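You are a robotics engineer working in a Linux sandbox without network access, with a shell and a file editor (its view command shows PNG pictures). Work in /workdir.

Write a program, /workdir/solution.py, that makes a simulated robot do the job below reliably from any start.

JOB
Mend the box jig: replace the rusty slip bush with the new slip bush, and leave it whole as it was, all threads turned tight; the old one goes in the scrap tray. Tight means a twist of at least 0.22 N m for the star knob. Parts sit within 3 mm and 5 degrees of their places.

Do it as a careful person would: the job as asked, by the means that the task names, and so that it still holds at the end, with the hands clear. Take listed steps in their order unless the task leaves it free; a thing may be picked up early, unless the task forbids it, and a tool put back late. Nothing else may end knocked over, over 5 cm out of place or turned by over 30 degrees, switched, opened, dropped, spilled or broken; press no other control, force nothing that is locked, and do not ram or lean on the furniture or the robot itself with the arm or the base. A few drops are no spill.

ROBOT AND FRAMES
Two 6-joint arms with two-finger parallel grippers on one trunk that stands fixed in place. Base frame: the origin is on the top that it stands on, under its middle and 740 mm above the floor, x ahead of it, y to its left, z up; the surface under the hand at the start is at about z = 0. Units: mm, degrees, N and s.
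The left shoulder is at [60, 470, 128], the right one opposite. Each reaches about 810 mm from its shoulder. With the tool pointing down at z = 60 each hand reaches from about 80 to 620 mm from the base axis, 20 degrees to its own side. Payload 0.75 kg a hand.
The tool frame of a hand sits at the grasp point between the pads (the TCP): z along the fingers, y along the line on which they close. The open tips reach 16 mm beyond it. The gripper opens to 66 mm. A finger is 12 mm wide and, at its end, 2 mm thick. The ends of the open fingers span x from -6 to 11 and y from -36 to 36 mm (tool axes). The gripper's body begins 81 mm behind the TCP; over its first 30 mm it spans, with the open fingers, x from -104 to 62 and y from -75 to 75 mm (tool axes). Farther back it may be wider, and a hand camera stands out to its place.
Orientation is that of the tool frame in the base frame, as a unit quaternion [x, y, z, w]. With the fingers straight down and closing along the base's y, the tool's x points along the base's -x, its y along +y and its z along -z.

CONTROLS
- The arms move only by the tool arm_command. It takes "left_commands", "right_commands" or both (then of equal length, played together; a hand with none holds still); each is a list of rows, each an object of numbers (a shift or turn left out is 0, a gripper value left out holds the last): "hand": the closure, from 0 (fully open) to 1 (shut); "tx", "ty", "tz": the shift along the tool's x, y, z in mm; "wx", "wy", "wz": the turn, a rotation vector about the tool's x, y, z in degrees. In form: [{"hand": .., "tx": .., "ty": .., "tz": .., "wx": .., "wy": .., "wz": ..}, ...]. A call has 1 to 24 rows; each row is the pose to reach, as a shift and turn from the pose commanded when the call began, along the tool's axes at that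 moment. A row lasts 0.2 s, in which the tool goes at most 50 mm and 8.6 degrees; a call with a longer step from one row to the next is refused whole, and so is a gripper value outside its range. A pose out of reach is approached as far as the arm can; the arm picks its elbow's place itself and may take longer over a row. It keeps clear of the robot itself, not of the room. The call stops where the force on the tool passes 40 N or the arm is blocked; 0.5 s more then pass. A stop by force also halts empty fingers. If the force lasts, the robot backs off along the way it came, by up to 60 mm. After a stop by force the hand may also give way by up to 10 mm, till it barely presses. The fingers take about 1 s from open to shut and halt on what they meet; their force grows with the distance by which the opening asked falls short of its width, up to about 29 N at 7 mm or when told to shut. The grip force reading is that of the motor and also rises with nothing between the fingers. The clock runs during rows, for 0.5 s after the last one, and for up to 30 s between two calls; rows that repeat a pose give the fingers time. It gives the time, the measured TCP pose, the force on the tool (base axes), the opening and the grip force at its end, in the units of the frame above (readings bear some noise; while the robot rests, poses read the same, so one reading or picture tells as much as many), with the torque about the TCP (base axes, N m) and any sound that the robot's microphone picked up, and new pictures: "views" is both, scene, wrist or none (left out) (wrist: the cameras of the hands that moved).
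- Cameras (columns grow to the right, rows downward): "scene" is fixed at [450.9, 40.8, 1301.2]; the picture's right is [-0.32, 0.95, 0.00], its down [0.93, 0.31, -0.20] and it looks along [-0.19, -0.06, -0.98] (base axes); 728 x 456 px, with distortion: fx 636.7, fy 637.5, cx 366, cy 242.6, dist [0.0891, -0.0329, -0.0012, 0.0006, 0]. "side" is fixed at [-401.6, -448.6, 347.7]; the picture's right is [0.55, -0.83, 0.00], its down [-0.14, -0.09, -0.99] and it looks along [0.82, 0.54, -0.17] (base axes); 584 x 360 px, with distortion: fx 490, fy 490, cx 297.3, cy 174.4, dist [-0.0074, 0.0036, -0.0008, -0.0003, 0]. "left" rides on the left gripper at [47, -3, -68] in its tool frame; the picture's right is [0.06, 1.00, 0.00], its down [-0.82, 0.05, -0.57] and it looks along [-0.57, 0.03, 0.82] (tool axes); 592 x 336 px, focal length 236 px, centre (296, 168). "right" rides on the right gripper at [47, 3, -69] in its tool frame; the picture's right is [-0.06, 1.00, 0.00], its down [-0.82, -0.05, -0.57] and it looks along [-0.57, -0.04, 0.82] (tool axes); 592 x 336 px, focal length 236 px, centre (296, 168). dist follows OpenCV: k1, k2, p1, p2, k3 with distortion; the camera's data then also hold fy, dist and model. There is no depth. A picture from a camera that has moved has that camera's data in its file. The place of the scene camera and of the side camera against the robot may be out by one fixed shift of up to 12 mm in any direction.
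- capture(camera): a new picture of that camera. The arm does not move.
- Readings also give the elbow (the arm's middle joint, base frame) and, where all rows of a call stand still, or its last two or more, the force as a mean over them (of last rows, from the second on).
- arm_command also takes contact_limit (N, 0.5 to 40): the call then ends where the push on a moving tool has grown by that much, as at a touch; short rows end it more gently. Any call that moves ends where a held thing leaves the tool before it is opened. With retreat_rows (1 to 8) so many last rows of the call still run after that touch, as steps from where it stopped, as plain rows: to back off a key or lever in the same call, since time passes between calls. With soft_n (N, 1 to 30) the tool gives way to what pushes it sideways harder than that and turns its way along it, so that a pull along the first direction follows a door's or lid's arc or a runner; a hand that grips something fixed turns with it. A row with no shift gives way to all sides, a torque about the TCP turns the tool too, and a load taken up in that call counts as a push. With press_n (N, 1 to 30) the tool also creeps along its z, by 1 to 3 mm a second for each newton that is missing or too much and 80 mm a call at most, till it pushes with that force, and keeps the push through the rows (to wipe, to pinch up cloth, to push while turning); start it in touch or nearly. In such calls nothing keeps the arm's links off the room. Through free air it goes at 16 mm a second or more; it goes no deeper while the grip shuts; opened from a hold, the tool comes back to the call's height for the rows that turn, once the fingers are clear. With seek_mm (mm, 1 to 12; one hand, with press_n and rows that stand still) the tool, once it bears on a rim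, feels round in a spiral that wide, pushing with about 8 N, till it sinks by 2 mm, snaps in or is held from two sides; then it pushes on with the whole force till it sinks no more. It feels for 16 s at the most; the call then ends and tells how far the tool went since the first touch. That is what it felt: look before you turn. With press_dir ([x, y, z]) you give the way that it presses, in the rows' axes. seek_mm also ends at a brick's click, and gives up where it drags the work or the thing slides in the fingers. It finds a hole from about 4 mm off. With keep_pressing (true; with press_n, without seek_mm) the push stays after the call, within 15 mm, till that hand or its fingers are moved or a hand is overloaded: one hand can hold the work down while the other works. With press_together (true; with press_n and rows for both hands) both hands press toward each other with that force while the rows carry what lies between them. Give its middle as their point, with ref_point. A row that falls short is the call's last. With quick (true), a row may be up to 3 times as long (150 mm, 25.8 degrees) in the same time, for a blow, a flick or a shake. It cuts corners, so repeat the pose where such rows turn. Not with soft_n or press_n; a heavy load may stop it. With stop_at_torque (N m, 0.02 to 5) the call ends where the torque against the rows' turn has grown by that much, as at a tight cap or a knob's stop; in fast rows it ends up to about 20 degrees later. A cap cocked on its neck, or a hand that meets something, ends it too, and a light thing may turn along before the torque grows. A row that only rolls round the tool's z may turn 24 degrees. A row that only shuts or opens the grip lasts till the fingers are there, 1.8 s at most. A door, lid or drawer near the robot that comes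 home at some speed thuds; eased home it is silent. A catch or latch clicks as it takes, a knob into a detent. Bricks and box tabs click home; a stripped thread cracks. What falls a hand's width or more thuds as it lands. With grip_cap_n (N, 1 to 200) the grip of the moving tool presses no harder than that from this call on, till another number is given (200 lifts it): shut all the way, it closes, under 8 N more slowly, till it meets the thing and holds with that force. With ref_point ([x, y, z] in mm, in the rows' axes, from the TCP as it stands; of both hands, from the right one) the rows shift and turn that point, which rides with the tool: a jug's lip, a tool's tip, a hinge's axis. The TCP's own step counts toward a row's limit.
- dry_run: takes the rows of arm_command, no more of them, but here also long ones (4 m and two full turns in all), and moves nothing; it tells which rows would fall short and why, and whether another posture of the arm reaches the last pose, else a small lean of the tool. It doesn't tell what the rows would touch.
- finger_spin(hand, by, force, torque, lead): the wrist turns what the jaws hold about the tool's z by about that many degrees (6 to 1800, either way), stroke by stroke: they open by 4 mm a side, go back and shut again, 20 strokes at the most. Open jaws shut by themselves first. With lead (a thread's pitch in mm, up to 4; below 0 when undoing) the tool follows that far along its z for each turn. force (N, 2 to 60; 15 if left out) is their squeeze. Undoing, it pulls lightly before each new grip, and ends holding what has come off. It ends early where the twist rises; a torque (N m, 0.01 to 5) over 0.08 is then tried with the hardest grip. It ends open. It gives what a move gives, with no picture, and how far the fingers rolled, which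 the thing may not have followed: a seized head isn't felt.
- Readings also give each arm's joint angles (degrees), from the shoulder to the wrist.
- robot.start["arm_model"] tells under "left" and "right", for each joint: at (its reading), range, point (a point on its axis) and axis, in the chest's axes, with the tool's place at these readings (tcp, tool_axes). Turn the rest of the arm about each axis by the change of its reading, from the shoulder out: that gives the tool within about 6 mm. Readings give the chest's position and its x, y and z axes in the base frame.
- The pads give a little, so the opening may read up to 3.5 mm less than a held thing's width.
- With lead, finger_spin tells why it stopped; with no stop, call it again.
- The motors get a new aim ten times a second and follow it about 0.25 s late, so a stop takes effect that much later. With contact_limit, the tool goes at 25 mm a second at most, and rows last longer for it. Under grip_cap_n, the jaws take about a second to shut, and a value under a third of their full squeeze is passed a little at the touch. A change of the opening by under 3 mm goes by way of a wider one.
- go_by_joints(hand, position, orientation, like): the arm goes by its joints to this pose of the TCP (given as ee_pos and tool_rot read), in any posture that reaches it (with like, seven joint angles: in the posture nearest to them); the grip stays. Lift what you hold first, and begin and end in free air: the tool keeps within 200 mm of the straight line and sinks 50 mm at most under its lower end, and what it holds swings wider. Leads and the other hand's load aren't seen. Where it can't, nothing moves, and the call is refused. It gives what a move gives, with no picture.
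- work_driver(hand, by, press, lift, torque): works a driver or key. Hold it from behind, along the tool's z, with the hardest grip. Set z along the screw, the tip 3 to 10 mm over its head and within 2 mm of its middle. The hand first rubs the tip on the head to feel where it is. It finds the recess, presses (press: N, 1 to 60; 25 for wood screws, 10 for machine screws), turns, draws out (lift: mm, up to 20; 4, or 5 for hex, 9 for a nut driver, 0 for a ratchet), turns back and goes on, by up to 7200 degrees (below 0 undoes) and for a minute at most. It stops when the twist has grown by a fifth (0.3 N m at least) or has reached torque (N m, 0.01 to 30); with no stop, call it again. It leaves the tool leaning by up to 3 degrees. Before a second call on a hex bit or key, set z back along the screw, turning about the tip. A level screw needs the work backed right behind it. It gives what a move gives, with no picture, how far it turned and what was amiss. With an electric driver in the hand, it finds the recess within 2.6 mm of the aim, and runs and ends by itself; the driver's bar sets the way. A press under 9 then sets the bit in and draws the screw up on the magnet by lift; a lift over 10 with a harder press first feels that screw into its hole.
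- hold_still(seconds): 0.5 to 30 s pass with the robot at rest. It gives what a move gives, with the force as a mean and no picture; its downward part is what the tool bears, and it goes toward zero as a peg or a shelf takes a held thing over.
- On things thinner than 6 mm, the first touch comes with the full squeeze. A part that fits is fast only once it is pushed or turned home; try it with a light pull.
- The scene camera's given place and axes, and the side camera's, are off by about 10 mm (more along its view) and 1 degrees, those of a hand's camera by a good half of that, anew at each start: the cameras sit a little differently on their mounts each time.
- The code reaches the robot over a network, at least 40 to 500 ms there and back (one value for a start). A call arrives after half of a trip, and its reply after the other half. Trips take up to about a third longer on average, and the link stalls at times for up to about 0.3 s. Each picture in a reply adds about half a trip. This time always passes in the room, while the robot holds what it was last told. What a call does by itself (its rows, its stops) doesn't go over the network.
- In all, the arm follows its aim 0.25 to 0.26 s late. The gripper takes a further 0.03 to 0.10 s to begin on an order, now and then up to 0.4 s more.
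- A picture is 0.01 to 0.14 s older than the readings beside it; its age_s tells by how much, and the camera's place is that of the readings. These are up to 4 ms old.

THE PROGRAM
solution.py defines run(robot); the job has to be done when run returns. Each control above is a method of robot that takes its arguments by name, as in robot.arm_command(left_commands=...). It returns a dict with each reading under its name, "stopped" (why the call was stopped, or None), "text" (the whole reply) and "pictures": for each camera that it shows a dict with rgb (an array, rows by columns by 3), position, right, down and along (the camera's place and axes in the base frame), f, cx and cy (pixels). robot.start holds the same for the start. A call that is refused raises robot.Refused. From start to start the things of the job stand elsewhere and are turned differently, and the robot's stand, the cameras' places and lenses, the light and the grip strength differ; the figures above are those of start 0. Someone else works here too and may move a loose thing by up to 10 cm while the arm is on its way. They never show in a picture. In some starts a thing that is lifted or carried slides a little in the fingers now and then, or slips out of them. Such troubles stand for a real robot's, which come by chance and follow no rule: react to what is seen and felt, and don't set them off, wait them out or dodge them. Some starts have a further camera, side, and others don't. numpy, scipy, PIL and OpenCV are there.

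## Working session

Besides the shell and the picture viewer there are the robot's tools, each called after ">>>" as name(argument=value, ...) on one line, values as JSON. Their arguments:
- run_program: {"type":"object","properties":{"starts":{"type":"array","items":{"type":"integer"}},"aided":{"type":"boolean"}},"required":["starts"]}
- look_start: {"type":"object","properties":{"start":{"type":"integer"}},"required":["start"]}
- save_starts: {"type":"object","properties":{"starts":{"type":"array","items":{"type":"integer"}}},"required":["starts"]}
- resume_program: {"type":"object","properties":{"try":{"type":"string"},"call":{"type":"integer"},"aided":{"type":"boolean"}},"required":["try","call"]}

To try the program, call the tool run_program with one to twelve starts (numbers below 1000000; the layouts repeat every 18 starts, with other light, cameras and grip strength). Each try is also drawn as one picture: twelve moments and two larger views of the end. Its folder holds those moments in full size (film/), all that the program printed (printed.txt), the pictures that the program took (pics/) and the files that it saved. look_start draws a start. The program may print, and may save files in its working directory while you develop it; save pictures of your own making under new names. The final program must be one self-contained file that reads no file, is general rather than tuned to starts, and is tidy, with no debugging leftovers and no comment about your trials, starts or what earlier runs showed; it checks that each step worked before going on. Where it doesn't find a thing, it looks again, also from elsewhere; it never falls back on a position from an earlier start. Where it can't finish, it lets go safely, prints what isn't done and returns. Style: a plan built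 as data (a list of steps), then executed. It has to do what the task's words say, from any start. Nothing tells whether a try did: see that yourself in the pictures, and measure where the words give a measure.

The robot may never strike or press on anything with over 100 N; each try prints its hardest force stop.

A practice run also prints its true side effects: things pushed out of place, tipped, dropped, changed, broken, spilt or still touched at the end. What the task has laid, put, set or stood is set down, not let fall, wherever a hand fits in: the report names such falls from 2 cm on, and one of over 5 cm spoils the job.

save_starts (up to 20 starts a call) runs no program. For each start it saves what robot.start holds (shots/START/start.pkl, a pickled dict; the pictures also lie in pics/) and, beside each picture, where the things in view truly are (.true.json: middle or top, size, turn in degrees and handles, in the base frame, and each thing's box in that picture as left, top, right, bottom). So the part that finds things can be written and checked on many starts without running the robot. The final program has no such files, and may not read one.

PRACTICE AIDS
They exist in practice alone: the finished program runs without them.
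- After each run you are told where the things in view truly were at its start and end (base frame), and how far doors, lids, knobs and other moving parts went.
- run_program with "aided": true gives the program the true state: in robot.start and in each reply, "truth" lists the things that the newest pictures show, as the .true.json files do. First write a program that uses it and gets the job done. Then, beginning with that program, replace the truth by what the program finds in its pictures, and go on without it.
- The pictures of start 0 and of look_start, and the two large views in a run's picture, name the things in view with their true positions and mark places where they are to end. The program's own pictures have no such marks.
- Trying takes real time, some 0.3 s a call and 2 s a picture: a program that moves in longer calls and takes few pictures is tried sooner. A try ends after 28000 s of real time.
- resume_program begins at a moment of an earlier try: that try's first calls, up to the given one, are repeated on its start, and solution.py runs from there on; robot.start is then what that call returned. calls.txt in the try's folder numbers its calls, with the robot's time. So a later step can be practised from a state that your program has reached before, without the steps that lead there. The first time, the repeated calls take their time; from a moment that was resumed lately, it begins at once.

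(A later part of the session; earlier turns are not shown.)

```bash
cd /workdir; cat dev/p4_things.py
```

```text
# ---------------------------------------------------------------- things

BUSH_ROW = (-72.0, -32.0, 32.0, 72.0)       # along the jig, from its stud
PINS = (-104.4, 104.4)
PITCH, THREAD_LENGTH = 1.25, 7.5
LOW = 22.0                                  # the height of small things on the bench
UPRIGHT = np.eye(4)
RESTING = (8, 8, 2, 0.5, 0.5, 15)           # the doubt about a thing that rests on the level
TUMBLED = (8, 8, 12, 15, 15, 15)            # and about one that rests anyhow
SURE, DOUBT = 0.47, 0.17                    # the likeness that proves a thing, and how much less is worth a look

Sighting = namedtuple("Sighting", "merit place")
by_merit = attrgetter("merit")


@dataclass(eq=False)
class Thing:
    """Something to be found; its frame has z up, and lies under its middle."""
    name: str
    shape: list
    colour: tuple
    half_size: tuple        # of its patch of colour, seen from above
    level: float            # the height of that patch
    rests: tuple            # the poses in which it lies still, each with the turn after which it looks alike

    @property
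    def sure(self):
        """The likeness that leaves no doubt; a colour that nothing else has needs less proof from edges."""
        return 0.36 if self.colour in (RUST, BLUE) else SURE


@dataclass(eq=False)
class Part(Thing):
    """A thing to be handled."""
    width: float            # between the pads
    waist: float            # the height at which the pads take it
    pad_offset: float       # of its axis along the tool's x
    across: tuple           # the tool's turns about that axis
    period: float           # the turn about its axis that makes no difference
    seat_level: float
    entry: float            # how far above its seat it meets the hole or the stud
    leeway: float           # how far the tool may lean from its axis when it is fitted

    @property
    def middle(self):
        return Z * self.shape[-1].high / 2


def bush(name, colour):
    shape = [Prism(circle(8), 0, 18, colour, [(4,)]), Prism(circle(12), 18, 34.9, colour),
             Prism(circle(10.75), 34.9, 36, colour, [(5.25,)])]
    rests = ((UPRIGHT, 0), (shift(-22, 0, 12) @ turn(Y, 90), 360), (shift(z=36) @ turn(Y, 180), 0))
    return Part(name, shape, colour, (12, 12), 26, rests, 23, 27.5, 3, (0,), 1, 44, 18, 36)


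def star(corners=60):
    angles = np.arange(corners) * 2 * np.pi / corners
    return circle(1, corners=corners) * (16.75 + 2.75 * np.cos(5 * angles))[:, None]


def bar_shape(foot):
    holes = [(6.35, 0, y) for y in BUSH_ROW] + [(3.1, 0, y) for y in PINS] + [(4.7, 0, 0)]
    return [Prism(rectangle(11, 113.8), foot, foot + 10, BLACK, holes)]


def jig_shape(empty=None, barred=True):
    """The jig with its bushes, but for one empty hole, and with or without its bar."""
    shape = [Prism(rectangle(60, 130), 0, 10, RED),
             Prism(rectangle(30, 117.6), 43.2, 62, GREY, [] if empty is None else [(8.15, 0, empty)])]
    shape += [Prism(rectangle(30, 15, 0, y), 10, 43, RED, traced=False) for y in (-100, 100)]
    shape += [Prism(circle(11.7, 0, y), 62, 80, METAL, [(5.2, 0, y)], traced=not barred)
              for y in BUSH_ROW if y != empty]
    shape += [Prism(circle(radius, 0, y, 12), 90 if barred else 62, top, METAL, traced=False)
              for radius, y, top in ((3, PINS[0], 95), (4, 0, 100), (3, PINS[1], 95))]
    return shape + bar_shape(80) if barred else shape


UNDER_PLATE = [Prism(rectangle(30, 85), 10, 43, RED)]       # no hand gets in there from above
OLD, NEW = BUSHES = bush("rusty slip bush", RUST), bush("new slip bush", METAL)
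SHANK_WIDTH, SHANK_WAIST = 15, 7
BAR = Part("keeper bar", bar_shape(0), BLACK, (11, 114), 8, ((UPRIGHT, 180), (shift(-5, 0, 11) @ turn(Y, 90), 180)),
           22, 11, 3, (90, 270), 360, 80, 20, 0)
KNOB = Part("star knob", [Prism(circle(9.7), 0, 6, METAL, [(4.3,)]), Prism(star(), 6, 24, BLUE, [(4.3,)])],
            BLUE, (16, 16), 18,
            ((UPRIGHT, 72), (shift(z=24) @ turn(Y, 180), 72), (shift(-6.3, 0, 5) @ turn(Y, 31.5), 360),
             *((shift(-15, 0, 17.1) @ turn(Y, 90) @ turn(Z, spin), 360) for spin in (18, -18))),
            33.5, 16, 0, (0, 36), 72, 90, 10, 0)
TRAY = Thing("scrap tray", [Prism(rectangle(53, 73), 0, 35, YELLOW, hollow=True)],
             YELLOW, (53, 73), 18, ((UPRIGHT, 180),))
JIG = Thing("jig", jig_shape() + [Prism(circle(19.5), 90, 114, BLUE, traced=False)],
            RED, (60, 130), 10, ((UPRIGHT, 180),))


def posture(place):
    """0 for a part that stands upright, 1 for one that lies, 2 for one on its head."""
    return int(round(angle_between(place[:3, 2], Z) / 90))


def askew(place):
    """Tells whether a part leans on something, rather than standing or lying level."""
    return abs(wrapped(angle_between(place[:3, 2], Z), 90)) > 6


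def spun_like(part, place, other):
    """Of the poses in which a part looks the same at this place, the one that is turned most like the other."""
    spin = yaw_of(inverse(place) @ other)
    return place @ turn(Z, spin - wrapped(spin, part.period))


def grips(part, place, target, leeway):
    """Poses of the tool on a part, with their costs; they lean about half way from its posture to the target's."""
    halfway = 45 * (posture(place) + posture(target))
    turns = part.across + (18, 54) * (part is KNOB and posture(place) == 1)
    pads = shift(-part.pad_offset, 0, -12 if posture(place) == 2 else -8)
    for offset, across, way in product(sorted(span(leeway, 12), key=abs), turns, (1, -1) if halfway % 180 else (1,)):
        lean = turn(Z, across) @ turn(Y, way * (halfway + offset))
        grip = shift(z=part.waist) @ lean @ pointing_down((0, 0, 0)) @ pads
        yield grip, 0.12 * abs(offset)
        if halfway == offset == 0 and part is not BAR:
            yield grip @ shift(z=-5), 4
        if part in BUSHES and posture(place) and posture(target):
            yield shift(z=SHANK_WAIST - part.waist) @ grip, 5 + 0.12 * abs(offset)
        if offset == 0 and posture(place) == posture(target) == 1:
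            yield from ((shift(*part.middle) @ lean @ pointing_down((0, 0, 0), yaw) @ pads, 6) for yaw in (90, -90))


def girth(part, grip):
    """What a part measures between the pads, which may also take it by its ends, or a bush by its shank."""
    if abs(grip[2, 1]) > 0.8:
        return 2 * part.middle[2]
    return SHANK_WIDTH if part in BUSHES and carry(grip, (part.pad_offset, 0, 8))[2] < 16 else part.width


def laid(part, spots, way, heading):
    """The poses in which a part can be put on some spots in one posture; if it lies, then best across the heading."""
    rest = next((rest for rest, _ in part.rests if posture(rest) == way), UPRIGHT)
    if posture(rest) != 1:
        return [spot @ rest for spot in spots]
    return [shift(*spot[:3, 3]) @ turn(Z, heading + yaw) @ shift(*rest[:3, 3]) @ turn(Y, 90)
            for spot in spots[:5] for yaw in (90, -90, 45, -45, 135, -135, 0, 180)]


def tumbles(part):
    """Turns that cover the ways in which a fallen part may have come to rest."""
    if part is BAR:
        return [turn(X, pitch) @ turn(Y, roll) for pitch, roll in grid(span(30, 10), np.arange(-60, 91, 30))]
    return [turn(Z, yaw) @ turn(Y, tilt) @ turn(Z, spin) for tilt in range(0, 181, 30)
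            for yaw in np.linspace(0, 360, int(1 + 11.5 * np.sin(np.radians(tilt))), endpoint=False)
            for spin in range(0, part.period, 24)]


def wide_parts(cells, radius):
    """The cells of a map that a disc reaches while it stays inside a patch, whose small holes do not count."""
    depth = ndimage.distance_transform_edt(ndimage.binary_closing(cells, np.ones((5, 5)))) * CELL
    return ndimage.distance_transform_edt(depth <= radius) * CELL <= radius if depth.max() > radius else depth < 0


def patches(shown, crowded, allowed, half_size):
    """The allowed places and turns at which an oblong best covers shown cells, with no crowded ones around it."""
    reach = span(norm(np.array(half_size)) + 16, CELL)
    offsets = grid(reach, reach)
    yaws = np.arange(-90, 90, 5.0) if half_size[0] != half_size[1] else np.zeros(1)

    def share(cells, stamp):
        weights = (stamp / stamp.sum()).reshape(len(reach), -1)
        return cv2.filter2D(cells.astype(np.float32), -1, weights, borderType=cv2.BORDER_CONSTANT).ravel()

    scores = []
    for yaw in yaws:
        beyond = (np.abs(offsets @ turn(Z, yaw)[:2, :2]) - half_size).max(1)
        scores.append(share(shown, beyond <= 0) * (1 - share(crowded, (beyond > 5) & (beyond <= 16))) ** 2)
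    best, turns = np.max(scores, 0) * allowed.ravel(), yaws[np.argmax(scores, 0)]
    least = max(0.1, 0.25 * best.max())
    for _ in range(8 if len(yaws) == 1 else 3):
        cell = best.argmax()
        if best[cell] > least:
            yield shift(*CELLS[cell]) @ turn(Z, turns[cell])
        best[norm(CELLS - CELLS[cell]) < 2.5 * half_size[0]] = 0


def coloured_spots(view, thing, floors, ignored=False):
    """Spots at which a thing's colour shows, on a map of the heights at which it may rest."""
    own = view.colours[thing.colour]
    for floor in np.unique(floors[np.isfinite(floors)]):
        shown, counted, foreign = (view.plan(mask, floor + thing.level) for mask in (own, own > ignored, ~view.ground))
        narrow, allowed = ~wide_parts(shown, thing.half_size[0] + 10), floors == floor
        if (counted & narrow & allowed).any():
            crowded = np.maximum(shown, 0.5 * foreign) * narrow
            for spot in patches(counted & narrow, crowded, allowed, thing.half_size):
                yield lifted(spot, floor)


def knob_face_agrees(view, frame):
    """Tells whether the knob's end face may have its colour: as blue as the rest on top, and steel below."""
    facing = unit(inverse(frame)[:3, 3] - KNOB.middle)[2]
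    inner, outer = (view.read(view.colours[BLUE], view.project(carry(frame, raised(circle(radius), z)))).mean()
                    for radius, z in ((7.2, 24 * (facing > 0)), (12.5, 24)))
    return abs(facing) < 0.35 or (inner > outer - 0.4 if facing > 0 else inner < 0.5)


def likeness(view, thing, fit):
    """From 0 to 1, how well a fit explains the edges and the colours that a picture shows."""
    if fit.count < 12:
        return 0.0
    cover, clear = view.cover(thing.shape, fit.pose), view.hidden == 0
    inside = (cv2.erode(cover, np.ones((5, 5), np.uint8)) > 0) & clear
    width = 2 * int(5 * view.focal[0] / max(fit.pose[2, 3], 50)) + 1
    around = (cv2.dilate(cover, np.ones((width, width), np.uint8)) > cover) & clear
    if inside.sum() < 20 or around.sum() < 20:
        return 0.0
    own = view.colours[thing.colour]
    ground = view.ground & ~own
    filled = min(1.0, own[inside].mean() / (0.1 if thing is KNOB else 0.3)) * np.sqrt(1 - ground[inside].mean())
    if thing is KNOB and not knob_face_agrees(view, fit.pose):
        filled *= 0.4
    apart = (1 - own[around].mean()) ** 3 if thing in (OLD, KNOB) else 0.7 + 0.3 * ground[around].mean()
    return fit.support * min(1.0, fit.count / 65) * filled * apart


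def fit_resting(view, thing, spot, rest, slide, sweep, doubt, tries):
    """Fit a thing that rests near a spot, sliding and turning it on the level."""
    pivot = inverse(view.camera) @ spot
    blur = max(1.2, 1.2 * view.focal[0] / norm(pivot[:3, 3]))
    steps = grid(span(slide, 3), span(slide, 3), [0], [0], [0], span(sweep, min(8, 300 / thing.half_size[1] / 1.5)))
    return view.locate(thing.shape, pivot @ rest, doubt, steps, pivot, blur=blur, tries=tries)


def streak(view, spot, yaws):
    """The sighting of a steel bush that lies: its flanks mirror the bench, but its back shows as a grey streak."""
    points = grid([0], span(16, 2), np.arange(-5, 42, 2))
    template = np.maximum(np.abs(points[:, 1]) - np.where(points[:, 2] < 18, 6, 9), np.abs(points[:, 2] - 18) - 18) < 1
    grey = cv2.GaussianBlur(view.colours[METAL].astype(np.float32), (0, 0), 1)
    lying, _ = NEW.rests[1]
    for steps in ((span(12, 3), span(12, 3), yaws), (span(3, 1), span(3, 1), span(10, 2.5))):
        spots = spot @ twists(grid(steps[0], steps[1], [0], [0], [0], steps[2]))
        seen = view.sample(grey, view.project(carry(inverse(view.camera) @ spots @ lying, points)))
        agreement = unit(seen - seen.mean(1, keepdims=True)) @ unit(template - template.mean())
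        spot = spots[agreement.argmax()]
    pixels = view.project(carry(inverse(view.camera) @ spot @ lying, points[template]))
    clear = (view.contains(pixels) & (view.read(view.hidden, pixels) == 0)).mean()
    return Sighting(2.5 * (agreement.max() - 0.6) * clear ** 2, spot @ lying)


def sighting(view, thing, fit):
    return Sighting(likeness(view, thing, fit), view.camera @ fit.pose)


def afloat(view, part, found, floors):
    """A sighting that has the part sunk into what is under it is drawn towards the camera, or else doubted."""
    middle = carry(found.place, part.middle)
    depth = read_map(floors, middle) + min(part.middle[2], 12) - middle[2]
    if askew(found.place) and 2 < depth < 20:
        ray = view.camera[:3, 3] - middle
        return Sighting(found.merit, shift(*ray * depth / ray[2]) @ found.place)
    return Sighting(found.merit * (0.7 if depth > 6 else 1), found.place)


def tumbled(view, part, spot):
    """The sighting of a part that is near a spot, turned anyhow."""
    centre = inverse(view.camera) @ lifted(spot, min(15, part.level))
    blur = max(1.2, 1.5 * view.focal[0] / norm(centre[:3, 3]))
    pivots = centre @ twists(grid(span(9, 3), span(9, 3), [0], [0], [0], span(6, 3) if part is BAR else [0]))
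    ranked = []
    for rest in tumbles(part):
        rest = rest @ shift(*-part.middle)
        edges = view.visible_edges(part.shape, centre @ rest, np.zeros_like(view.hidden))
        if len(edges.points) > 12:
            scores = view.rank(edges, pivots @ rest, blur)
            ranked.append((scores.max(), pivots[scores.argmax()], rest))
    fits = [view.locate(part.shape, pivot @ rest, TUMBLED, None, pivot)
            for _, pivot, rest in sorted(ranked, key=lambda entry: -entry[0])[:10]]
    return max((sighting(view, part, fit) for fit in fits), key=by_merit, default=Sighting(0.0, spot))


def track(view, thing, last):
    """The sighting of a thing that is still about where it was."""
    view = view.isolated(RUST) if thing is OLD else view
    spot, doubt = shift(*carry(last, Z * thing.level / 2)), TUMBLED if askew(last) else RESTING
    best = sighting(view, thing, fit_resting(view, thing, spot, inverse(spot) @ last, 9, 0, doubt, 2))
    if thing is NEW and posture(last) == 1:
        heading = np.degrees(np.arctan2(last[1, 2], last[0, 2]))
        return max(best, streak(view, shift(*carry(last, 22 * Z) - 12 * Z), heading + span(12, 12)), key=by_merit)
    return best


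def track_seated(view, part, last):
    """The sighting of a part on the jig, by as much of it as stands above the plate."""
    shown = replace(part, shape=[prism for prism in part.shape if part.seat_level + prism.low >= 62])
    spot, sweep = shift(*last[:3, 3]), 36 * (part is KNOB)
    fit = fit_resting(view, shown, spot, inverse(spot) @ last, 3, sweep, (2, 2, 4, 1, 1, 15 if sweep else 1), 3)
    return Sighting(fit.support * (likeness(view, shown, fit) > 0.2), view.camera @ fit.pose)


def search(view, thing, spots, doubt=RESTING, uneven=np.zeros(PLAN_SIZE, bool)):
    """Sightings of a thing near some spots, the likeliest first; on uneven ground it may be turned anyhow."""
    view = view.isolated(RUST) if thing is OLD else view
    best, oblong = [], thing.half_size[0] != thing.half_size[1]
    for spot in spots:
        found = [streak(view, spot, np.arange(0, 360, 15))] if thing is NEW else []
        for rest, period in thing.rests:
            yaws = np.arange(0, period, 45) if period == 360 else [0]
            slide, sweep = max(12, 0.35 * thing.half_size[0]), 6 if oblong else period / len(yaws) / 2
            fits = [fit_resting(view, thing, spot @ turn(Z, yaw), rest, slide, sweep, doubt, 3 if len(yaws) == 1 else 1)
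                    for yaw in yaws]
            found += [sighting(view, thing, fit) for fit in fits]
        best.append((max(found, key=by_merit), spot))
    best.sort(key=lambda entry: -entry[0].merit)
    found = [level for level, _ in best]
    for _, spot in best[:3]:
        close = norm(gap(spot, view.camera)[:3]) < 320
        if close and found[0].merit < 0.65 and read_map(uneven, spot[:3, 3]):
            leaning = tumbled(view, thing, spot)
            if leaning.merit > found[0].merit + 0.1:
                found.append(leaning)
    return sorted(found, key=by_merit, reverse=True)


# ---------------------------------------------------------------- room to move

def surface(shape, frame):
    return carry(frame, np.concatenate([prism.surface for prism in shape]))


# The rail, the housing and the camera of the hand, as boxes in the tool's frame.
HAND = (((-36, -77, -210), (36, 77, -81)), ((-104, -32, -210), (36, 32, -81)), ((30, -20, -210), (62, 20, -52)))
HAND_CORNERS = np.concatenate([grid(*zip(*box)) for box in HAND])


def outside_box(points, low, high):
    return np.maximum(np.subtract(low, points), points - high).max(1)


def room_for_hand(tool, obstacles, closed, opened):
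    """The gaps that are left around the fingers, over their travel, and around the rest of the hand."""
    points = carry(inverse(tool), obstacles[norm(obstacles - carry(tool, (0, 0, -90))) < 210])
    x, y, back = points[:, 0], np.abs(points[:, 1]), 16 - points[:, 2]
    fingers = np.max([-back, back - 97, closed / 2 - y, y - opened / 2 - 2 - 0.42 * back,
                      x - 9 - 0.19 * back, -1 - 0.38 * back - x], 0)
    body = np.min([outside_box(points, *box) for box in HAND], 0)
    return fingers.min(initial=99), body.min(initial=carry(tool, HAND_CORNERS)[:, 2].min())


def berth(tool, width, obstacles):
    """By how much the fingers can open beyond a width, and the gaps then left around them and the hand."""
    for play in (16, 12, 8):
        fingers, body = room_for_hand(tool, obstacles, width, width + play)
        if fingers > 1.5:
            break
    return play, fingers, body


def room_on_way(tool, obstacles, opening, load):
    """The least gap around the hand, and around the points of its load, which are in the tool's frame."""
    room = min(room_for_hand(tool, obstacles, 0, opening))
    if load is None:
        return min(room, tool[2, 3] - 16)
    near = carry(inverse(tool), obstacles[norm(obstacles - tool[:3, 3]) < 160])
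    return min(room, outside_box(near, load.min(0), load.max(0)).min(initial=carry(tool, load)[:, 2].min()))


def route(arm, goal, obstacles, load):
    """The stops on a short way to a pose that leaves room for the hand, and keeps its load over open ground."""
    def rooms(tools):
        return np.array([min(room_on_way(tool, obstacles, arm.opening, load), arm.elbow_room(tool)) for tool in tools])

    stops, postures, above = [arm.tool, goal], [arm.joints, arm.posture_for(goal, spare=1)], []
    if postures[1] is None:
        raise Trouble(f"a place is out of the {arm.side} hand's reach")
    for end, aside, rise in product((0, 1), np.r_[[(0, 0)], circle(80, corners=8)], (0, 20, 45, 80, 130, 190)):
        stop = arm.within_reach(shift(*aside, rise) @ stops[end])
        joints = arm.posture_for(stop, spare=2)
        if joints is not None and rooms([stop])[0] > 8:
            if norm(gap(stop, stops[end])[:2]) < 0.3 * rise:
                above.append((end, len(stops)))
            stops.append(stop)
            postures.append(joints)

    points, rolls = np.array(stops)[:, :3, 3], np.array(postures)[:, 5]
    lengths = norm(points[:, None] - points) + 0.3 * np.abs(rolls[:, None] - rolls) + 25
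    if load is not None:
        lengths *= 1 + 1.5 * share_over(near_to(obstacles[obstacles[:, 2] > 40], 25), points)

    # Legs are checked only once they lie on the best way, and the unchecked ones grow dearer as the search goes on.
    # Straight up from either end is always free.
    costs, checked = 1.3 * lengths, np.zeros(lengths.shape, bool)
    for a, b in above:
        checked[a, b] = checked[b, a] = True
    for _ in range(300):
        totals, before = dijkstra(costs, indices=1, return_predecessors=True)
        if not np.isfinite(totals[0]):
            break
        way = [0]
        while way[-1] != 1:
            way.append(before[way[-1]])
        legs = [leg for leg in zip(way, way[1:]) if not checked[leg]]
        if not legs:
            return [stops[number] for number in way[1:]]
        for a, b in legs:
            room = rooms(tool for tool, _ in arm.line(postures[a], postures[b], 15))
            squeeze = (np.maximum(18 - room, 0) ** 2).sum() if room.min() > 2 else np.inf
            costs[a, b] = costs[b, a] = lengths[a, b] + squeeze
            checked[a, b] = checked[b, a] = True
        costs[~checked] *= 1.005
    raise Trouble(f"there is no clear way for the {arm.side} hand")


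def share_over(cells, points):
    """For each pair of points, how much of the line between them runs over the cells of a map."""
    shares = np.linspace(0, 1, 20)[:, None, None, None]
    lines = shares * points[:, None] + (1 - shares) * points
    return cells.flat[cell_of(lines.reshape(-1, 3))].reshape(lines.shape[:-1]).mean(0)


def way_out(part, place, obstacles):
    """The level shift that takes a part best clear of the obstacles beside it, or topples a bar that is on edge."""
    points = surface(part.shape, place)
    walls = KDTree(obstacles[obstacles[:, 2] > points[:, 2].min() + 3])
    ways = np.outer((-30, 30), place[:2, 2]) if part is BAR and posture(place) == 1 else circle(50, corners=16)
    return max(raised(ways, 0),
               key=lambda way: sum(np.sqrt(walls.query(points + share * way)[0].min()) for share in (0.2, 0.5, 1)))


def footprint(frame, half_x, half_y):
    """The cells of the bench under an oblong."""
    return (np.abs(carry(inverse(frame), raised(CELLS, 0))[:, :2]) < (half_x, half_y)).all(1).reshape(PLAN_SIZE)


def cell_of(points):
    index = np.round((points[:, :2] - CELLS[0]) / CELL).astype(int)
    return np.ravel_multi_index(index.T, PLAN_SIZE, mode="clip")


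def read_map(cells, point):
    return cells.flat[cell_of(point[None])[0]]


def near_to(points, distance):
    """The cells of the bench that lie within a distance of some points, as seen from above."""
    unmarked = np.ones(len(CELLS), bool)
    unmarked[cell_of(points)] = False
    return ndimage.distance_transform_edt(unmarked.reshape(PLAN_SIZE)) * CELL <= distance


class Bench:
    """Where the bench is bare, and how high the things stand that are no part of the job."""

    def __init__(self, shoulders):
        self.camera_rise = 0.0      # by how much the fixed camera is higher than it says
        self.bare = np.zeros(PLAN_SIZE, bool)
        self.tall = np.zeros(PLAN_SIZE, bool)
        self.standing = np.zeros((0, 3))
        robot = [Prism(circle(46), 0, 50, BLACK), Prism(circle(26), 50, 600, BLACK)]
        for x, y, _ in shoulders:
            robot += [Prism(circle(115, x - 45, y), 0, 20, BLACK), Prism(circle(65, x - 20, y), 20, 160, BLACK)]
        self.robot = surface(robot, UPRIGHT)
        self.under_robot = near_to(self.robot, 8)

    def learn(self, view, known):
        """Map the bench from a picture, but for the pixels of known things."""
        pieces, _ = ndimage.label(ndimage.binary_opening(view.plan(view.colours[WOOD], 0), np.ones((4, 4))))
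        self.bare |= (pieces > 0) & (np.bincount(pieces.ravel())[pieces] > (90 / CELL) ** 2)
        lit = view.plan(~view.colours[BLACK] & (known == 0), 0) & ~self.bare & ~self.under_robot
        wide = ndimage.binary_opening(ndimage.binary_closing(lit, np.ones((9, 9))) & ~self.bare, np.ones((14, 14)))
        clutter = ndimage.binary_dilation(wide, iterations=2) & ~self.bare

        # The small things are low; the wide ones may rise as steeply as the leaflet does from its foot.
        pieces, _ = ndimage.label(clutter)
        self.tall = clutter & (np.bincount(pieces.ravel())[pieces] > (140 / CELL) ** 2)
        heights = np.where(self.tall, np.minimum(2.1 * CELL * ndimage.distance_transform_edt(~self.bare), 270), LOW)
        clutter[::2], clutter[:, ::2] = False, False
        self.standing = np.c_[CELLS[clutter.ravel()], heights[clutter]]

    def block(self, place):
        """Note that something stands at a place that was taken for bare."""
        self.standing = np.r_[self.standing, surface([Prism(circle(15), 0, 35, GREY)], shift(*place[:2, 3]))]

    def floors(self):
        """The bench's height in the cells in which a loose thing may be."""
        beyond = ((CELLS[:, 0] < -95) | (CELLS[:, 0] > 500)).reshape(PLAN_SIZE)
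        return np.where(ndimage.binary_dilation(self.tall, iterations=3) | self.under_robot | beyond, np.nan, 0.0)
```

```bash
cd /workdir; cat dev/p1_geom.py dev/p3_arm.py
```

```text
"""Mend the box jig: change its rusty slip bush for the new one."""
from collections import namedtuple
from contextlib import suppress
from copy import copy
from dataclasses import dataclass, replace
from functools import cached_property
from itertools import product
from operator import attrgetter

import cv2
import numpy as np
from scipy import ndimage
from scipy.sparse.csgraph import dijkstra
from scipy.spatial import KDTree
from scipy.spatial.transform import Rotation

# ---------------------------------------------------------------- geometry
# Poses are 4 x 4 matrices; lengths are in mm and angles in degrees.

X, Y, Z = np.eye(3)


def pose(position=(0, 0, 0), rotation=np.eye(3)):
    out = np.eye(4)
    out[:3, :3], out[:3, 3] = rotation, position
    return out


def shift(x=0.0, y=0.0, z=0.0):
    return pose((x, y, z))


def lifted(frame, height):
    return shift(z=height) @ frame


def turn(axis, angle=1.0):
    vector = np.asarray(axis, float) * angle
    return pose(rotation=Rotation.from_rotvec(vector, degrees=True).as_matrix())


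def twists(steps):
    """Poses from rows of a shift and a rotation vector."""
    steps = np.atleast_2d(np.array(steps, float))
    out = np.tile(np.eye(4), (len(steps), 1, 1))
    out[:, :3, :3] = Rotation.from_rotvec(steps[:, 3:], degrees=True).as_matrix()
    out[:, :3, 3] = steps[:, :3]
    return out


def twist(step):
    return twists(step)[0]


def untwist(frame):
    return np.r_[frame[:3, 3], Rotation.from_matrix(frame[:3, :3]).as_rotvec(degrees=True)]


def inverse(frame):
    return pose(-frame[:3, :3].T @ frame[:3, 3], frame[:3, :3].T)


def carry(frame, points):
    """Points taken through one pose, or through each of a stack of poses."""
    if frame.ndim == 2:
        return np.asarray(points, float) @ frame[:3, :3].T + frame[:3, 3]
    return points @ frame[:, :3, :3].transpose(0, 2, 1) + frame[:, None, :3, 3]


def norm(vector):
    return np.linalg.norm(vector, axis=-1)


def unit(vector):
    return vector / np.maximum(norm(vector), 1e-9)[..., None]


def angle_between(a, b):
    return np.degrees(np.arccos(np.clip(unit(a) @ unit(b), -1, 1)))


def yaw_of(frame):
    return np.degrees(np.arctan2(frame[1, 0], frame[0, 0]))


def wrapped(angle, period=360.0):
    return (angle + period / 2) % period - period / 2


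def gap(goal, frame):
    """Shift and turn, in the outer axes, that take a pose to the goal."""
    rotation = Rotation.from_matrix(goal[:3, :3] @ frame[:3, :3].T)
    return np.r_[goal[:3, 3] - frame[:3, 3], rotation.as_rotvec(degrees=True)]


def moved(frame, step):
    """The pose shifted, and turned about its own origin, in the outer axes."""
    return pose(frame[:3, 3] + step[:3], turn(step[3:])[:3, :3] @ frame[:3, :3])


def grid(*axes):
    return np.stack(np.meshgrid(*axes, indexing="ij"), -1).reshape(-1, len(axes))


def span(limit, step):
    count = int(round(limit / step))
    return np.arange(-count, count + 1) * float(step)


# ---------------------------------------------------------------- arms

JOINTS = [0, 1, 3, 4, 5, 6]     # the third of the seven readings is no joint
FULL_OPENING = 66.0
ROW_NAMES = ("tx", "ty", "tz", "wx", "wy", "wz")


class Trouble(Exception):
    """A step did not come off."""


class Lost(Trouble):
    """A thing is nowhere to be seen, so that another attempt is of no use."""


def pointing_down(position, yaw=0.0):
    """Fingers down; at yaw 0 they close along y, and the camera is on the robot's side."""
    return pose(position, turn(Z, yaw)[:3, :3] @ np.diag([-1.0, 1.0, -1.0]))


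def fell_short(reply):
    """Why a call did not reach its last row, or None."""
    return reply["stopped"] or ("out of reach" if "out of reach" in reply["text"] else None)


def finger_edges(opening):
    """The outline of both fingers near their tips, as the hand's camera sees it."""
    points, tangents = [], []
    for side in (-1, 1):
        corners = np.array([(13.34, 12.27, -8.7), (8.66, 0.32, 16.3), (-1.13, -0.14, 15.2), (-10.39, 2.46, -9.8)])
        corners = (corners + Y * opening / 2) * (1, side, 1)
        for a, b, shares in zip(corners, corners[1:], (np.linspace(0, 0.9, 30), np.linspace(0.15, 0.85, 10),
                                                        np.linspace(0.08, 1.2, 30))):
            points.append(a + (b - a) * shares[:, None])
            tangents.append(np.tile(unit(b - a) * side, (len(shares), 1)))
    points = np.concatenate(points)
    return Edges(points, np.concatenate(tangents), np.tile(-unit(np.ones(3)), (len(points), 1)))


FINGER_HULL = np.array([(8.7, 0, 16.3), (8.7, 0.5, 16.3), (-1.1, 0, 15.2), (13.3, 12.3, -8.7), (-10.4, 2.4, -9.8),
                        (17, 22, -28), (-20, 5, -36), (20, 60, -42), (-20, 60, -42)])


class Arm:
    """One arm: its kinematics, the play in its joints, and where its tool truly is."""

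    def __init__(self, link, side):
        self.link, self.side = link, side
        model, chest = link.last["arm_model"][side], np.array(link.last["chest position"])
        self.home = pose(model["tcp"] + chest, Rotation.from_matrix(np.transpose(model["tool_axes"])).as_matrix())
        self.signs = np.r_[np.ones(5), np.sign(self.home[:3, 2] @ model["axis"][-1])]   # the roll counts clockwise
        self.zero, self.ranges = np.array(model["at"])[JOINTS] * self.signs, np.array(model["range"])[JOINTS]
        self.points = np.array(model["point"])[JOINTS] + chest
        self.axes = unit(np.array(model["axis"])[JOINTS]) * self.signs[:, None]
        self.shoulder = self.points[1]
        self.aim = None                     # the pose last commanded, while that is known
        self.closure = 0.0
        self.way = np.zeros(6)              # the way in which each joint last went
        self.play_trim = np.zeros((2, 6))
        self.error = np.zeros(9)            # of the six joint readings and of the arm's place
        self.error_spread = np.diag(np.array([1.5, 1, 1, 2.5, 2.5, 2.5, 15, 15, 4]) ** 2)
        self.calibrated = False
        self.mount = None                   # the camera in the tool's frame

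    # Readings

    @property
    def reading(self):
        last = self.link.last
        return pose(last[self.side + "_ee_pos"], Rotation.from_quat(last[self.side + "_tool_rot"]).as_matrix())

    @property
    def joints(self):
        return self.solve(self.reading, np.array(self.link.last[self.side + "_joint angles"])[JOINTS] * self.signs)

    @property
    def opening(self):
        return self.link.last[self.side + "_opening"]

    @property
    def torque(self):
        """The twist against a clockwise roll, the wrist's friction included."""
        return -self.reading[:3, 2] @ self.link.last[self.side + "_torque"]

    @property
    def upthrust(self):
        return self.link.last[self.side + "_wrist_force"][2]

    @property
    def tool(self):
        return self.true_pose(self.joints)

    # Kinematics

    def forward(self, joints):
        """The tool's pose, and how it changes with each joint."""
        rotations = Rotation.from_rotvec(self.axes * (joints - self.zero)[:, None], degrees=True).as_matrix()
        frame, axes, points = np.eye(4), [], []
        for axis, point, rotation in zip(self.axes, self.points, rotations):
            axes.append(frame[:3, :3] @ axis)
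            points.append(carry(frame, point))
            frame = frame @ pose(point - rotation @ point, rotation)
        frame = frame @ self.home
        return frame, np.r_[np.radians(np.cross(axes, frame[:3, 3] - points)).T, np.transpose(axes)]

    def true_pose(self, joints):
        return shift(*self.error[6:]) @ self.forward(joints + self.error[:6])[0]

    def solve(self, goal, joints):
        joints = np.array(joints, float)
        for _ in range(40):
            frame, slopes = self.forward(joints)
            change = np.linalg.solve(slopes.T @ slopes + 1e-5 * np.eye(6), slopes.T @ gap(goal, frame))
            joints += change / max(1, np.abs(change).max() / 15)
            if np.abs(change).max() < 1e-3:
                break
        return joints

    def joints_for(self, goal, seed):
        return self.solve(shift(*-self.error[6:]) @ goal, seed + self.error[:6]) - self.error[:6]

    def to_wrist(self, goal):
        return carry(goal, (0, 0, -200)) - self.shoulder - self.error[6:]

    def elbow_room(self, goal):
        """By how much a pose keeps clear of the space round the arm's foot, into which the arm will not go."""
        return norm(carry(goal, (0, 0, -60)) - self.shoulder - self.error[6:] + 98 * Z) - 190

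    def strain(self, goal):
        """By how much a pose is too far from the shoulder, or too close to its foot, to be taken with ease."""
        return max(0, norm(self.to_wrist(lifted(goal, 30))) - 555, 3 * (12 - self.elbow_room(goal)))

    def posture_for(self, goal, spare=5):
        """The joints, elbow up and forearm unrolled, that reach a true pose with room to spare."""
        away = self.to_wrist(goal)
        past_post = norm(self.shoulder[:2] + np.linspace(0, 1, 30)[:, None] * away[:2]).min()
        if norm(away) > 603 - spare or norm(away[:2]) < 105 + 5 * spare or past_post < 50 + 2 * spare:
            return None
        waist = np.degrees(np.arctan2(away[1], away[0])) * self.axes[0, 2]
        straight = self.forward(np.array([waist, 10, 85, 0, 85, 0]))[0]
        roll = untwist(inverse(straight) @ goal)[5]
        joints = self.joints_for(goal, np.array([waist, 10, 85, 0, 85, roll]))
        joints[5] = wrapped(joints[5])
        inside = (joints > self.ranges[:, 0] + spare) & (joints < self.ranges[:, 1] - spare)
        return joints if inside.all() and joints[4] > 10 and norm(gap(goal, self.true_pose(joints))) < 0.5 else None

    def within_reach(self, goal):
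        """The pose, drawn towards the shoulder if it is too far off."""
        for _ in range(60):
            away = self.to_wrist(goal)
            if norm(away) < 594:
                break
            goal = shift(*-3 * unit(away * (1, 1, 0))) @ goal
        return goal

    def line(self, start, end, pace):
        """Poses on the straight line between two postures, each with a posture close to it."""
        first, last = self.true_pose(start)[:3, 3], self.true_pose(end)[:3, 3]
        count = int(max(norm(last - first) / pace, np.abs(end - start).max() / 7.5)) + 1
        for share in np.arange(1, count + 1) / count:
            blend = start + share * (end - start)
            yield pose(first + share * (last - first), self.true_pose(blend)[:3, :3]), blend

    def path_through(self, goals, pace):
        """Joint postures along straight lines, the wrist rolling the way that its range allows."""
        path = [self.joints]
        for goal in goals:
            end = self.posture_for(goal, spare=1)
            if end is None:
                raise Trouble(f"a place is out of the {self.side} hand's reach")
            path += [self.joints_for(*step) for step in self.line(path[-1], end, pace)]
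        return path

    def learn_pose(self, true_tool, spread):
        """Update the errors of the readings from a tool pose that a picture shows, with its spread in tool axes."""
        self.error_spread += np.diag(np.array([0.1] * 6 + [0.7] * 3) ** 2)
        slopes = np.c_[self.forward(self.joints + self.error[:6])[1], np.eye(6)[:, :3]]
        axes = np.kron(np.eye(2), true_tool[:3, :3])
        noise = axes @ spread @ axes.T + np.diag(np.array([0.12] * 3 + [0.1] * 3) ** 2)
        gain = self.error_spread @ slopes.T @ np.linalg.inv(slopes @ self.error_spread @ slopes.T + noise)
        self.error += gain @ gap(true_tool, self.tool)
        self.error_spread -= gain @ slopes @ self.error_spread

    # Motion

    def lead(self, joints, way):
        """How far a command must lie beyond the joints to move them that way; 0 is at rest."""
        reach = norm(self.forward(joints)[0][:2, 3] - self.shoulder[:2])
        back, forth = self.play_trim + [(-0.12, -0.0055 * reach, -0.9, -0.1, -0.3, -0.2),
                                        (0.18, 0.0, 0.05, 0.1, 0.35, 0.3)]
        return (back + forth) / 2 + way * (forth - back) / 2

    def slack_aim(self):
        """The command under which the arm rests where it is, and presses on nothing."""
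        joints = self.joints
        return self.forward(joints + self.lead(joints, 0))[0]

    def take_aim(self):
        """Learn the commanded pose, by commanding the one at which the arm rests."""
        aim = self.slack_aim()
        try:
            self.link.call("go_by_joints", hand=self.side, position=aim[:3, 3].tolist(),
                           orientation=Rotation.from_matrix(aim[:3, :3]).as_quat().tolist(),
                           like=list(self.link.last[self.side + "_joint angles"]))
        except Trouble:
            aim = self.reading
        self.aim, self.way = aim, np.zeros(6)

    def send(self, aims, **options):
        """Command a run of poses; tells whether it went through without a stop."""
        poses, last = [], self.aim
        for aim in aims:
            step = gap(aim, last)
            count = int(max(norm(step[:3]) / 48, norm(step[3:]) / 8.4)) + 1
            poses += [moved(last, step * k / count) for k in range(1, count + 1)]
            last = aim
        for first in range(0, len(poses), 24):
            part = poses[first:first + 24]
            rows = [dict(zip(ROW_NAMES, untwist(inverse(self.aim) @ p).tolist()), hand=self.closure) for p in part]
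            reply = self.link.call("arm_command", **{self.side + "_commands": rows}, **options)
            self.aim = part[-1]
            if fell_short(reply):
                self.aim = None
                return False
        return True

    def move(self, *goals, pace=35.0, free=True, **options):
        """Take the tool in straight lines through true poses, leading each joint by its play."""
        if self.aim is None:
            self.take_aim()
        path = self.path_through(goals, pace)
        aims, mark = [], path[0]
        for joints in path[1:]:
            going = np.abs(joints - mark) > (0.02, 0.04, 0.06, 0.08, 0.08, 0.15)
            self.way, mark = np.where(going, np.sign(joints - mark), self.way), np.where(going, joints, mark)
            aims.append(self.forward(joints + self.lead(joints, self.way))[0])
        if not self.send(aims + aims[-1:], **options):
            return False
        if free and norm(gap(goals[-1], self.tool)[:3]) < 5:
            short = np.clip(path[-1] - self.joints, -0.5, 0.5)
            self.play_trim = np.clip(self.play_trim + 0.25 * short * np.array([self.way < 0, self.way > 0]), -0.6, 0.6)
        return True

    def settle(self, goal, within, pace=12.0):
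        """Move, and correct until the tool rests close to the goal; tells whether the way was free."""
        for _ in range(4):
            if not self.move(goal, pace=pace) or self.bears_above(goal):
                return False
            miss = gap(goal, self.tool)
            if norm(miss[:2]) < within and abs(miss[2]) < 2.5 * within and norm(miss[3:]) < 1:
                break
        return True

    def relax(self):
        if self.aim is None:
            self.take_aim()
        self.way = np.zeros(6)
        self.send([self.slack_aim()] * 2)

    def bears_above(self, goal):
        return self.tool[2, 3] > goal[2, 3] + 2.5 and self.upthrust > 7 or self.upthrust > 15

    def roll(self, angle, pace=24.0, advance=0.0, **options):
        """Turn the wrist about the fingers' axis, clockwise as seen from behind them."""
        if self.aim is None:
            self.take_aim()
        count = min(24, int(abs(angle) / pace) + 1)
        rows = [dict(wz=angle * k / count, tz=advance * k / count, hand=self.closure) for k in range(1, count + 1)]
        reply = self.link.call("arm_command", **{self.side + "_commands": rows + rows[-1:][:24 - count]}, **options)
        self.aim = None if fell_short(reply) else self.aim @ turn(Z, angle) @ shift(z=advance)
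        return not fell_short(reply)

    def seek(self, force):
        """Feel round for a hole under the part in the hand, and push it in."""
        down = (self.tool[:3, :3].T @ -Z).tolist()
        self.link.call("arm_command", **{self.side + "_commands": [dict(hand=self.closure)] * 3},
                       press_n=force, press_dir=down, seek_mm=3)
        self.aim = None

    def set_fingers(self, opening, **options):
        if self.aim is None:
            self.take_aim()
        self.closure = float(np.clip(1 - opening / FULL_OPENING, 0, 1))
        self.send([self.aim] * 2, **options)

    # Sight

    def look(self):
        """A new picture from this hand, with its camera's true pose and the fingers masked."""
        view = View(self.link.call("capture", camera=self.side)["pictures"][self.side])
        if self.mount is not None:
            view.camera = self.tool @ self.mount
            for side in (-1, 1):
                hull = (FINGER_HULL + Y * self.opening / 2) * (1, side, 1)
                pixels = view.project(carry(inverse(self.mount), hull))
                pixels = np.clip(pixels[np.isfinite(pixels).all(1)], -9000, 9000)
                cv2.fillConvexPoly(view.hidden, cv2.convexHull(np.round(pixels).astype(np.int32)), 1)
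            view.hidden = cv2.dilate(view.hidden, np.ones((7, 7), np.uint8))
        return view

    def find_mount(self):
        """Work out how the camera sits on the hand from where it sees the fingertips."""
        view, edges = self.look(), finger_edges(self.opening)
        tool = inverse(view.camera) @ self.reading
        frames = tool @ twists(grid(span(16, 1.6), span(12, 1.5), span(18, 2), [0], [0], [0]))
        fit = view.fit(lambda _: edges, frames[view.rank(edges, frames, 2.5).argmax()],
                       (6, 6, 6, 0.5, 0.5, 0.5), (6, 4, 2.5, 1.5))
        if fit.support > 0.85:
            self.mount = inverse(fit.pose)
        return self.mount is not None


class Link:
    """The robot, with its latest readings."""

    def __init__(self, robot):
        self.robot, self.last = robot, dict(robot.start)

    def call(self, name, **arguments):
        try:
            reply = getattr(self.robot, name)(**arguments)
        except self.robot.Refused as refusal:
            raise Trouble(f"{name} was refused: {refusal}") from refusal
        self.last.update(reply)
        return reply
```

```bash
cd /workdir; for s in 223 225 228 232 233; do echo "== $s"; grep -n -E "DROP|LANDED|Trying|Not done" runs/029_start$s/dbg.txt | cut -c1-170 | head -30; done; cat dev/xdrop.py
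```

```text
== 223
226:      DROP (6, 'rusty slip bush') at [-67.   50.2  92.3 -76.7   1.2]
228:      LANDED ([-88.0, 31.0, 12.0], -45.0, 90) opening 0.0
233:PRINT Trying to put the rusty bush in the scrap tray: the rusty slip bush has slipped out of the fingers.
368:        DROP (7, 'new slip bush') at [-72.5 -92.9  40.3  26.2   1.1]
370:        LANDED ([-87.0, -60.0, 12.0], 177.0, 90) opening 0.0
376:PRINT Trying to fit the new bush: the new slip bush has slipped out of the fingers.
636:PRINT Trying to put the keeper bar back: the right hand has met something on its way.
682:        DROP (8, 'keeper bar') at [  83.8 -318.    47.1   21.6    1.6]
684:        LANDED ([83.0, -317.0, 5.0], -68.0, 0) opening 0.0
690:PRINT Trying to put the keeper bar back: the keeper bar has slipped out of the fingers.
790:        DROP (9, 'star knob') at [-62.4   5.7 103.2 145.4   1.5]
793:        LANDED ([-227.0, -2.0, 12.0], 167.0, 180) opening 0.0
799:PRINT Trying to start the star knob on its thread: the star knob has slipped out of the fingers.
851:PRINT Trying to start the star knob on its thread: the right hand has met something on its way.
874:PRINT Trying to start the star knob on its thread: the right hand has met something on its way.
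897:PRINT Trying to start the star knob on its thread: the right hand has met something on its way.
920:PRINT Trying to start the star knob on its thread: the right hand has met something on its way.
943:PRINT Trying to start the star knob on its thread: the right hand has met something on its way.
951:PRINT Not done: start the star knob on its thread.
== 225
233:      DROP (6, 'rusty slip bush') at [ 45.7 -30.1  72.7 -90.2   1.3]
236:      LANDED ([81.0, -42.0, 12.0], -26.0, 90) opening 0.0
241:PRINT Trying to put the rusty bush in the scrap tray: the rusty slip bush has slipped out of the fingers.
484:PRINT Trying to put the rusty bush in the scrap tray: the rusty slip bush could not be taken up.
543:PRINT Trying to put the rusty bush in the scrap tray: no hand can get at the rusty slip bush.
684:PRINT Trying to put the rusty bush in the scrap tray: no hand can get at the rusty slip bush.
717:PRINT Trying to put the rusty bush in the scrap tray: no hand can get at the rusty slip bush.
749:PRINT Trying to put the rusty bush in the scrap tray: no hand can get at the rusty slip bush.
757:PRINT Not done: put the rusty bush in the scrap tray; fit the new bush; put the keeper bar back; start the star knob on its thread.
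== 228
173:        DROP (4, 'keeper bar') at [-138.5  -47.4   53.   -30.7    0.9]
175:        LANDED ([-139.0, -46.0, 5.0], -121.0, 0) opening 0.0
181:PRINT Trying to set the keeper bar aside: the keeper bar has slipped out of the fingers.
284:      DROP (6, 'rusty slip bush') at [-63.8  41.9  94.6 -82.5   7.8]
287:      LANDED ([-340.0, 100.0, 12.0], -15.0, 90) opening 0.0
292:PRINT Trying to put the rusty bush in the scrap tray: the rusty slip bush has slipped out of the fingers.
544:PRINT Trying to put the rusty bush in the scrap tray: the rusty slip bush is nowhere to be seen.
549:PRINT Not done: put the rusty bush in the scrap tray; fit the new bush; put the keeper bar back; start the star knob on its thread.
== 232
241:      DROP (6, 'rusty slip bush') at [-62.7  56.9  93.8 -72.2   0.8]
243:      LANDED ([-90.0, 56.0, 12.0], -84.0, 90) opening 0.0
248:PRINT Trying to put the rusty bush in the scrap tray: the rusty slip bush has slipped out of the fingers.
399:PRINT Trying to fit the new bush: the new slip bush has slipped out of the fingers.
456:        DROP (7, 'new slip bush') at [  92.2 -104.9   75.7  111.6    0.5]
458:        LANDED ([101.0, -75.0, 12.0], 103.0, 90) opening 0.0
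464:PRINT Trying to fit the new bush: the new slip bush has slipped out of the fingers.
846:PRINT Trying to fit the new bush: the new slip bush could not be taken up.
1285:PRINT Trying to fit the new bush: the new slip bush could not be taken up.
1372:PRINT Trying to fit the new bush: the new slip bush has slipped out of the fingers.
1829:PRINT Trying to fit the new bush: the new slip bush could not be taken up.
1837:PRINT Not done: fit the new bush; put the keeper bar back; start the star knob on its thread.
== 233
123:    DROP (2, 'star knob') at [  1.1  -0.6 120.9 118.6   0.8]
126:    LANDED ([95.0, -132.0, 12.0], 148.0, 0) opening 0.0
130:PRINT Trying to undo the star knob: the star knob has slipped out of the fingers.
203:        DROP (3, 'star knob') at [ -56.1 -136.    77.7   72.5    0.1]
205:        LANDED ([-55.0, -148.0, 18.0], -136.0, 158) opening 0.0
211:PRINT Trying to set the star knob aside: the star knob has slipped out of the fingers.
430:        DROP (4, 'keeper bar') at [-123.8  -21.5   41.2   18.2    0.6]
432:        LANDED ([-122.0, -20.0, 5.0], -76.0, 0) opening 0.0
438:PRINT Trying to set the keeper bar aside: the keeper bar has slipped out of the fingers.
542:      DROP (6, 'rusty slip bush') at [-74.9 -24.1  97.4 -66.3   7.3]
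546:      LANDED ([-268.0, 148.0, 12.0], 124.0, 90) opening 0.0
551:PRINT Trying to put the rusty bush in the scrap tray: the rusty slip bush has slipped out of the fingers.
692:PRINT Trying to put the rusty bush in the scrap tray: the left hand has met something on its way.
729:PRINT Trying to put the rusty bush in the scrap tray: the rusty slip bush sits too badly in the hand to be placed.
734:PRINT Trying to put the rusty bush in the scrap tray: a move fell short (out of reach).
739:PRINT Trying to put the rusty bush in the scrap tray: a move fell short (out of reach).
744:PRINT Trying to put the rusty bush in the scrap tray: a move fell short (out of reach).
765:PRINT Not done: put the rusty bush in the scrap tray; fit the new bush; put the keeper bar back; start the star knob on its thread.


# dev: forced drops
import random, zlib
_D = dict(rng=None, todo=None, went=0.0, part=None, n={})
DROP_STEPS = dict(p=1.0)
_send = Arm.send
def _send_drop(self, aims, **options):
    job = S['job']
    if _D['rng'] is None:
        _D['rng'] = random.Random(zlib.crc32(str(self.link.robot.start['left_ee_pos']).encode()) + 1)
    if not job or not job.hold or job.hold.arm is not self or self.closure < 0.99:
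        _D['part'] = None
        return _send(self, aims, **options)
    key = (S.get('step'), job.hold.part.name)
    if _D['part'] is None:
        _D['part'], _D['went'] = key, 0.0
        _D['todo'] = None if key in _D['n'] or _D['rng'].random() > (0.4 if key[0] < 5 else 0.85) else _D['rng'].uniform(15, 260)
    last = self.aim
    if _D['todo'] is not None:
        for i, aim in enumerate(aims):
            d = norm(aim[:3, 3] - last[:3, 3]) + 0.5 * norm(gap(aim, last)[3:])
            if _D['went'] + d > _D['todo']:
                mid = moved(last, gap(aim, last) * (_D['todo'] - _D['went']) / d)
                if not _send(self, list(aims[:i]) + [mid]): return False
                _D['n'][key], _D['todo'] = 1, None
                DBG('DROP', key, 'at', short(self.tool @ inverse(job.hold.grip)))
                self.closure = float(1 - (self.opening + 6) / FULL_OPENING); _send(self, [self.aim] * 3)
                self.closure = 1.0; _send(self, [self.aim] * 2)
                self.link.call('capture', camera='scene')
                DBG('LANDED', S['truth'].get(job.hold.part.name), 'opening', self.opening)
                self.aim = None
                return False
            _D['went'] += d; last = aim
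    return _send(self, aims, **options)
Arm.send = _send_drop
del PLAN[-2:]
```

```bash
cd /workdir; for r in 021 022 023 024 025 026 029; do for d in runs/${r}_start*; do if grep -q "DROP (6" $d/dbg.txt 2>/dev/null; then echo "$d $(grep -A4 'DROP (6' $d/dbg.txt | grep -E 'DROP|LANDED' | sed 's/ \+/ /g; s/DROP (6, .rusty slip bush.) at//; s/opening.*//' | tr '\n' ' ') | $(grep -E 'Not done' $d/dbg.txt | cut -c1-50)"; fi; done; done
```

```text
runs/024_start36   [ -0.3 -33.2 44.4 -105.2 0.7]  LANDED ([0.0, -32.0, 62.0], -90.0, 0)   | 
runs/024_start37   [ -6.3 107.1 112. -70.9 0.4]  LANDED ([5.0, 170.0, 18.0], -33.0, 180)   | 
runs/024_start38   [ -6. -16.1 120.1 74.7 4.2]  LANDED ([20.0, -39.0, 74.0], -131.0, 91)   | PRINT Not done: fit the new bush; put the keeper b
runs/024_start39   [ 5.7 93.8 142.9 -31.2 34.5]  LANDED ([-70.0, 44.0, 17.0], -76.0, 109)   | PRINT Not done: put the keeper bar back; start the
runs/024_start40   [ -8.5 -35.5 88.9 74.8 0.6]  LANDED ([17.0, -30.0, 74.0], -83.0, 91)   | PRINT Not done: put the keeper bar back; start the
runs/024_start41   [ -0.4 18.3 145.4 -74.9 1. ]  LANDED ([-219.0, -8.0, 12.0], -93.0, 90)   | 
runs/024_start42   [ -5.4 68.1 146.6 62.7 0.6]  LANDED ([-8.0, 67.0, 98.0], -84.0, 0)   | 
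runs/024_start43   [ 9. -0.6 121.9 -34.6 18.8]  LANDED ([88.0, -28.0, 12.0], 157.0, 90)   | PRINT Not done: put the rusty bush in the scrap tr
runs/024_start44   [-17.6 -43. 94.6 -75.1 1.9]  LANDED ([-17.0, -42.0, 80.0], -86.0, 0)   | PRINT Not done: fit the new bush; put the keeper b
runs/024_start46   [ -0.5 54.6 126.9 75.6 0.9]  LANDED ([-18.0, 7.0, 79.0], 117.0, 51)   | PRINT Not done: put the rusty bush in the scrap tr
runs/024_start47   [ -0.3 10.4 137.4 -74.6 7. ]  LANDED ([80.0, 96.0, 12.0], 103.0, 90)   | PRINT Not done: put the rusty bush in the scrap tr
runs/025_start38   [-18.4 -31.5 113.5 75.3 1. ]  LANDED ([-18.0, -31.0, 80.0], -92.0, 0)   | 
runs/025_start39   [ 5.1 91.6 145.9 -33.6 34.1]  LANDED ([-761.0, -334.0, -712.0], -37.0, 25)   | PRINT Not done: put the rusty bush in the scrap tr
runs/025_start40   [ 0.5 -30.6 106. 75.3 0.8]  LANDED ([0.0, -39.0, 72.0], -26.0, 54)   | PRINT Not done: put the rusty bush in the scrap tr
runs/025_start43   [ -1.2 20.8 146.5 -75.1 2.5]  LANDED ([-103.0, 30.0, 12.0], 82.0, 90)   | 
runs/025_start44   [ 0.6 -22.2 108.6 -75.2 0.8]  LANDED ([1.0, -21.0, 80.0], -88.0, 0)   | PRINT Not done: put the keeper bar back; start the
runs/025_start45   [ -5.4 93.2 112.2 -72.5 0.6]  LANDED ([-323.0, 200.0, 12.0], -33.0, 90)   | PRINT Not done: put the rusty bush in the scrap tr
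runs/025_start46   [ -1.7 0.7 132.4 75.1 1.7]  LANDED ([-92.0, 59.0, 12.0], -131.0, 90)   | 
runs/025_start47   [ -0.2 2.4 139.1 -74.6 0.2]  LANDED ([-312.0, 140.0, 12.0], 140.0, 90)   | 
runs/029_start222   [-34.6 -31.9 76.3 60.2 0.6]  LANDED ([-67.0, -32.0, 18.0], -92.0, 112)   | 
runs/029_start223   [-67. 50.2 92.3 -76.7 1.2]  LANDED ([-88.0, 31.0, 12.0], -45.0, 90)   | PRINT Not done: start the star knob on its thread.
runs/029_start224   [-82. 43.8 77.8 -70.1 0.4]  LANDED ([-82.0, 44.0, 18.0], -78.0, 0)   | 
runs/029_start225   [ 45.7 -30.1 72.7 -90.2 1.3]  LANDED ([81.0, -42.0, 12.0], -26.0, 90)   | PRINT Not done: put the rusty bush in the scrap tr
runs/029_start226   [-81.2 -33.3 71.6 74.9 1.5]  LANDED ([-84.0, -162.0, 12.0], 97.0, 90)   | 
runs/029_start228   [-63.8 41.9 94.6 -82.5 7.8]  LANDED ([-340.0, 100.0, 12.0], -15.0, 90)   | PRINT Not done: put the rusty bush in the scrap tr
runs/029_start229   [-80.2 -21.7 77.7 -59.6 1. ]  LANDED ([-83.0, -53.0, 12.0], 1.0, 90)   | 
runs/029_start231   [ 0.4 -32.7 71.3 -74.7 0.3]  LANDED ([0.0, -32.0, 62.0], -83.0, 0)   | 
runs/029_start232   [-62.7 56.9 93.8 -72.2 0.8]  LANDED ([-90.0, 56.0, 12.0], -84.0, 90)   | PRINT Not done: fit the new bush; put the keeper b
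runs/029_start233   [-74.9 -24.1 97.4 -66.3 7.3]  LANDED ([-268.0, 148.0, 12.0], 124.0, 90)   | PRINT Not done: put the rusty bush in the scrap tr
```

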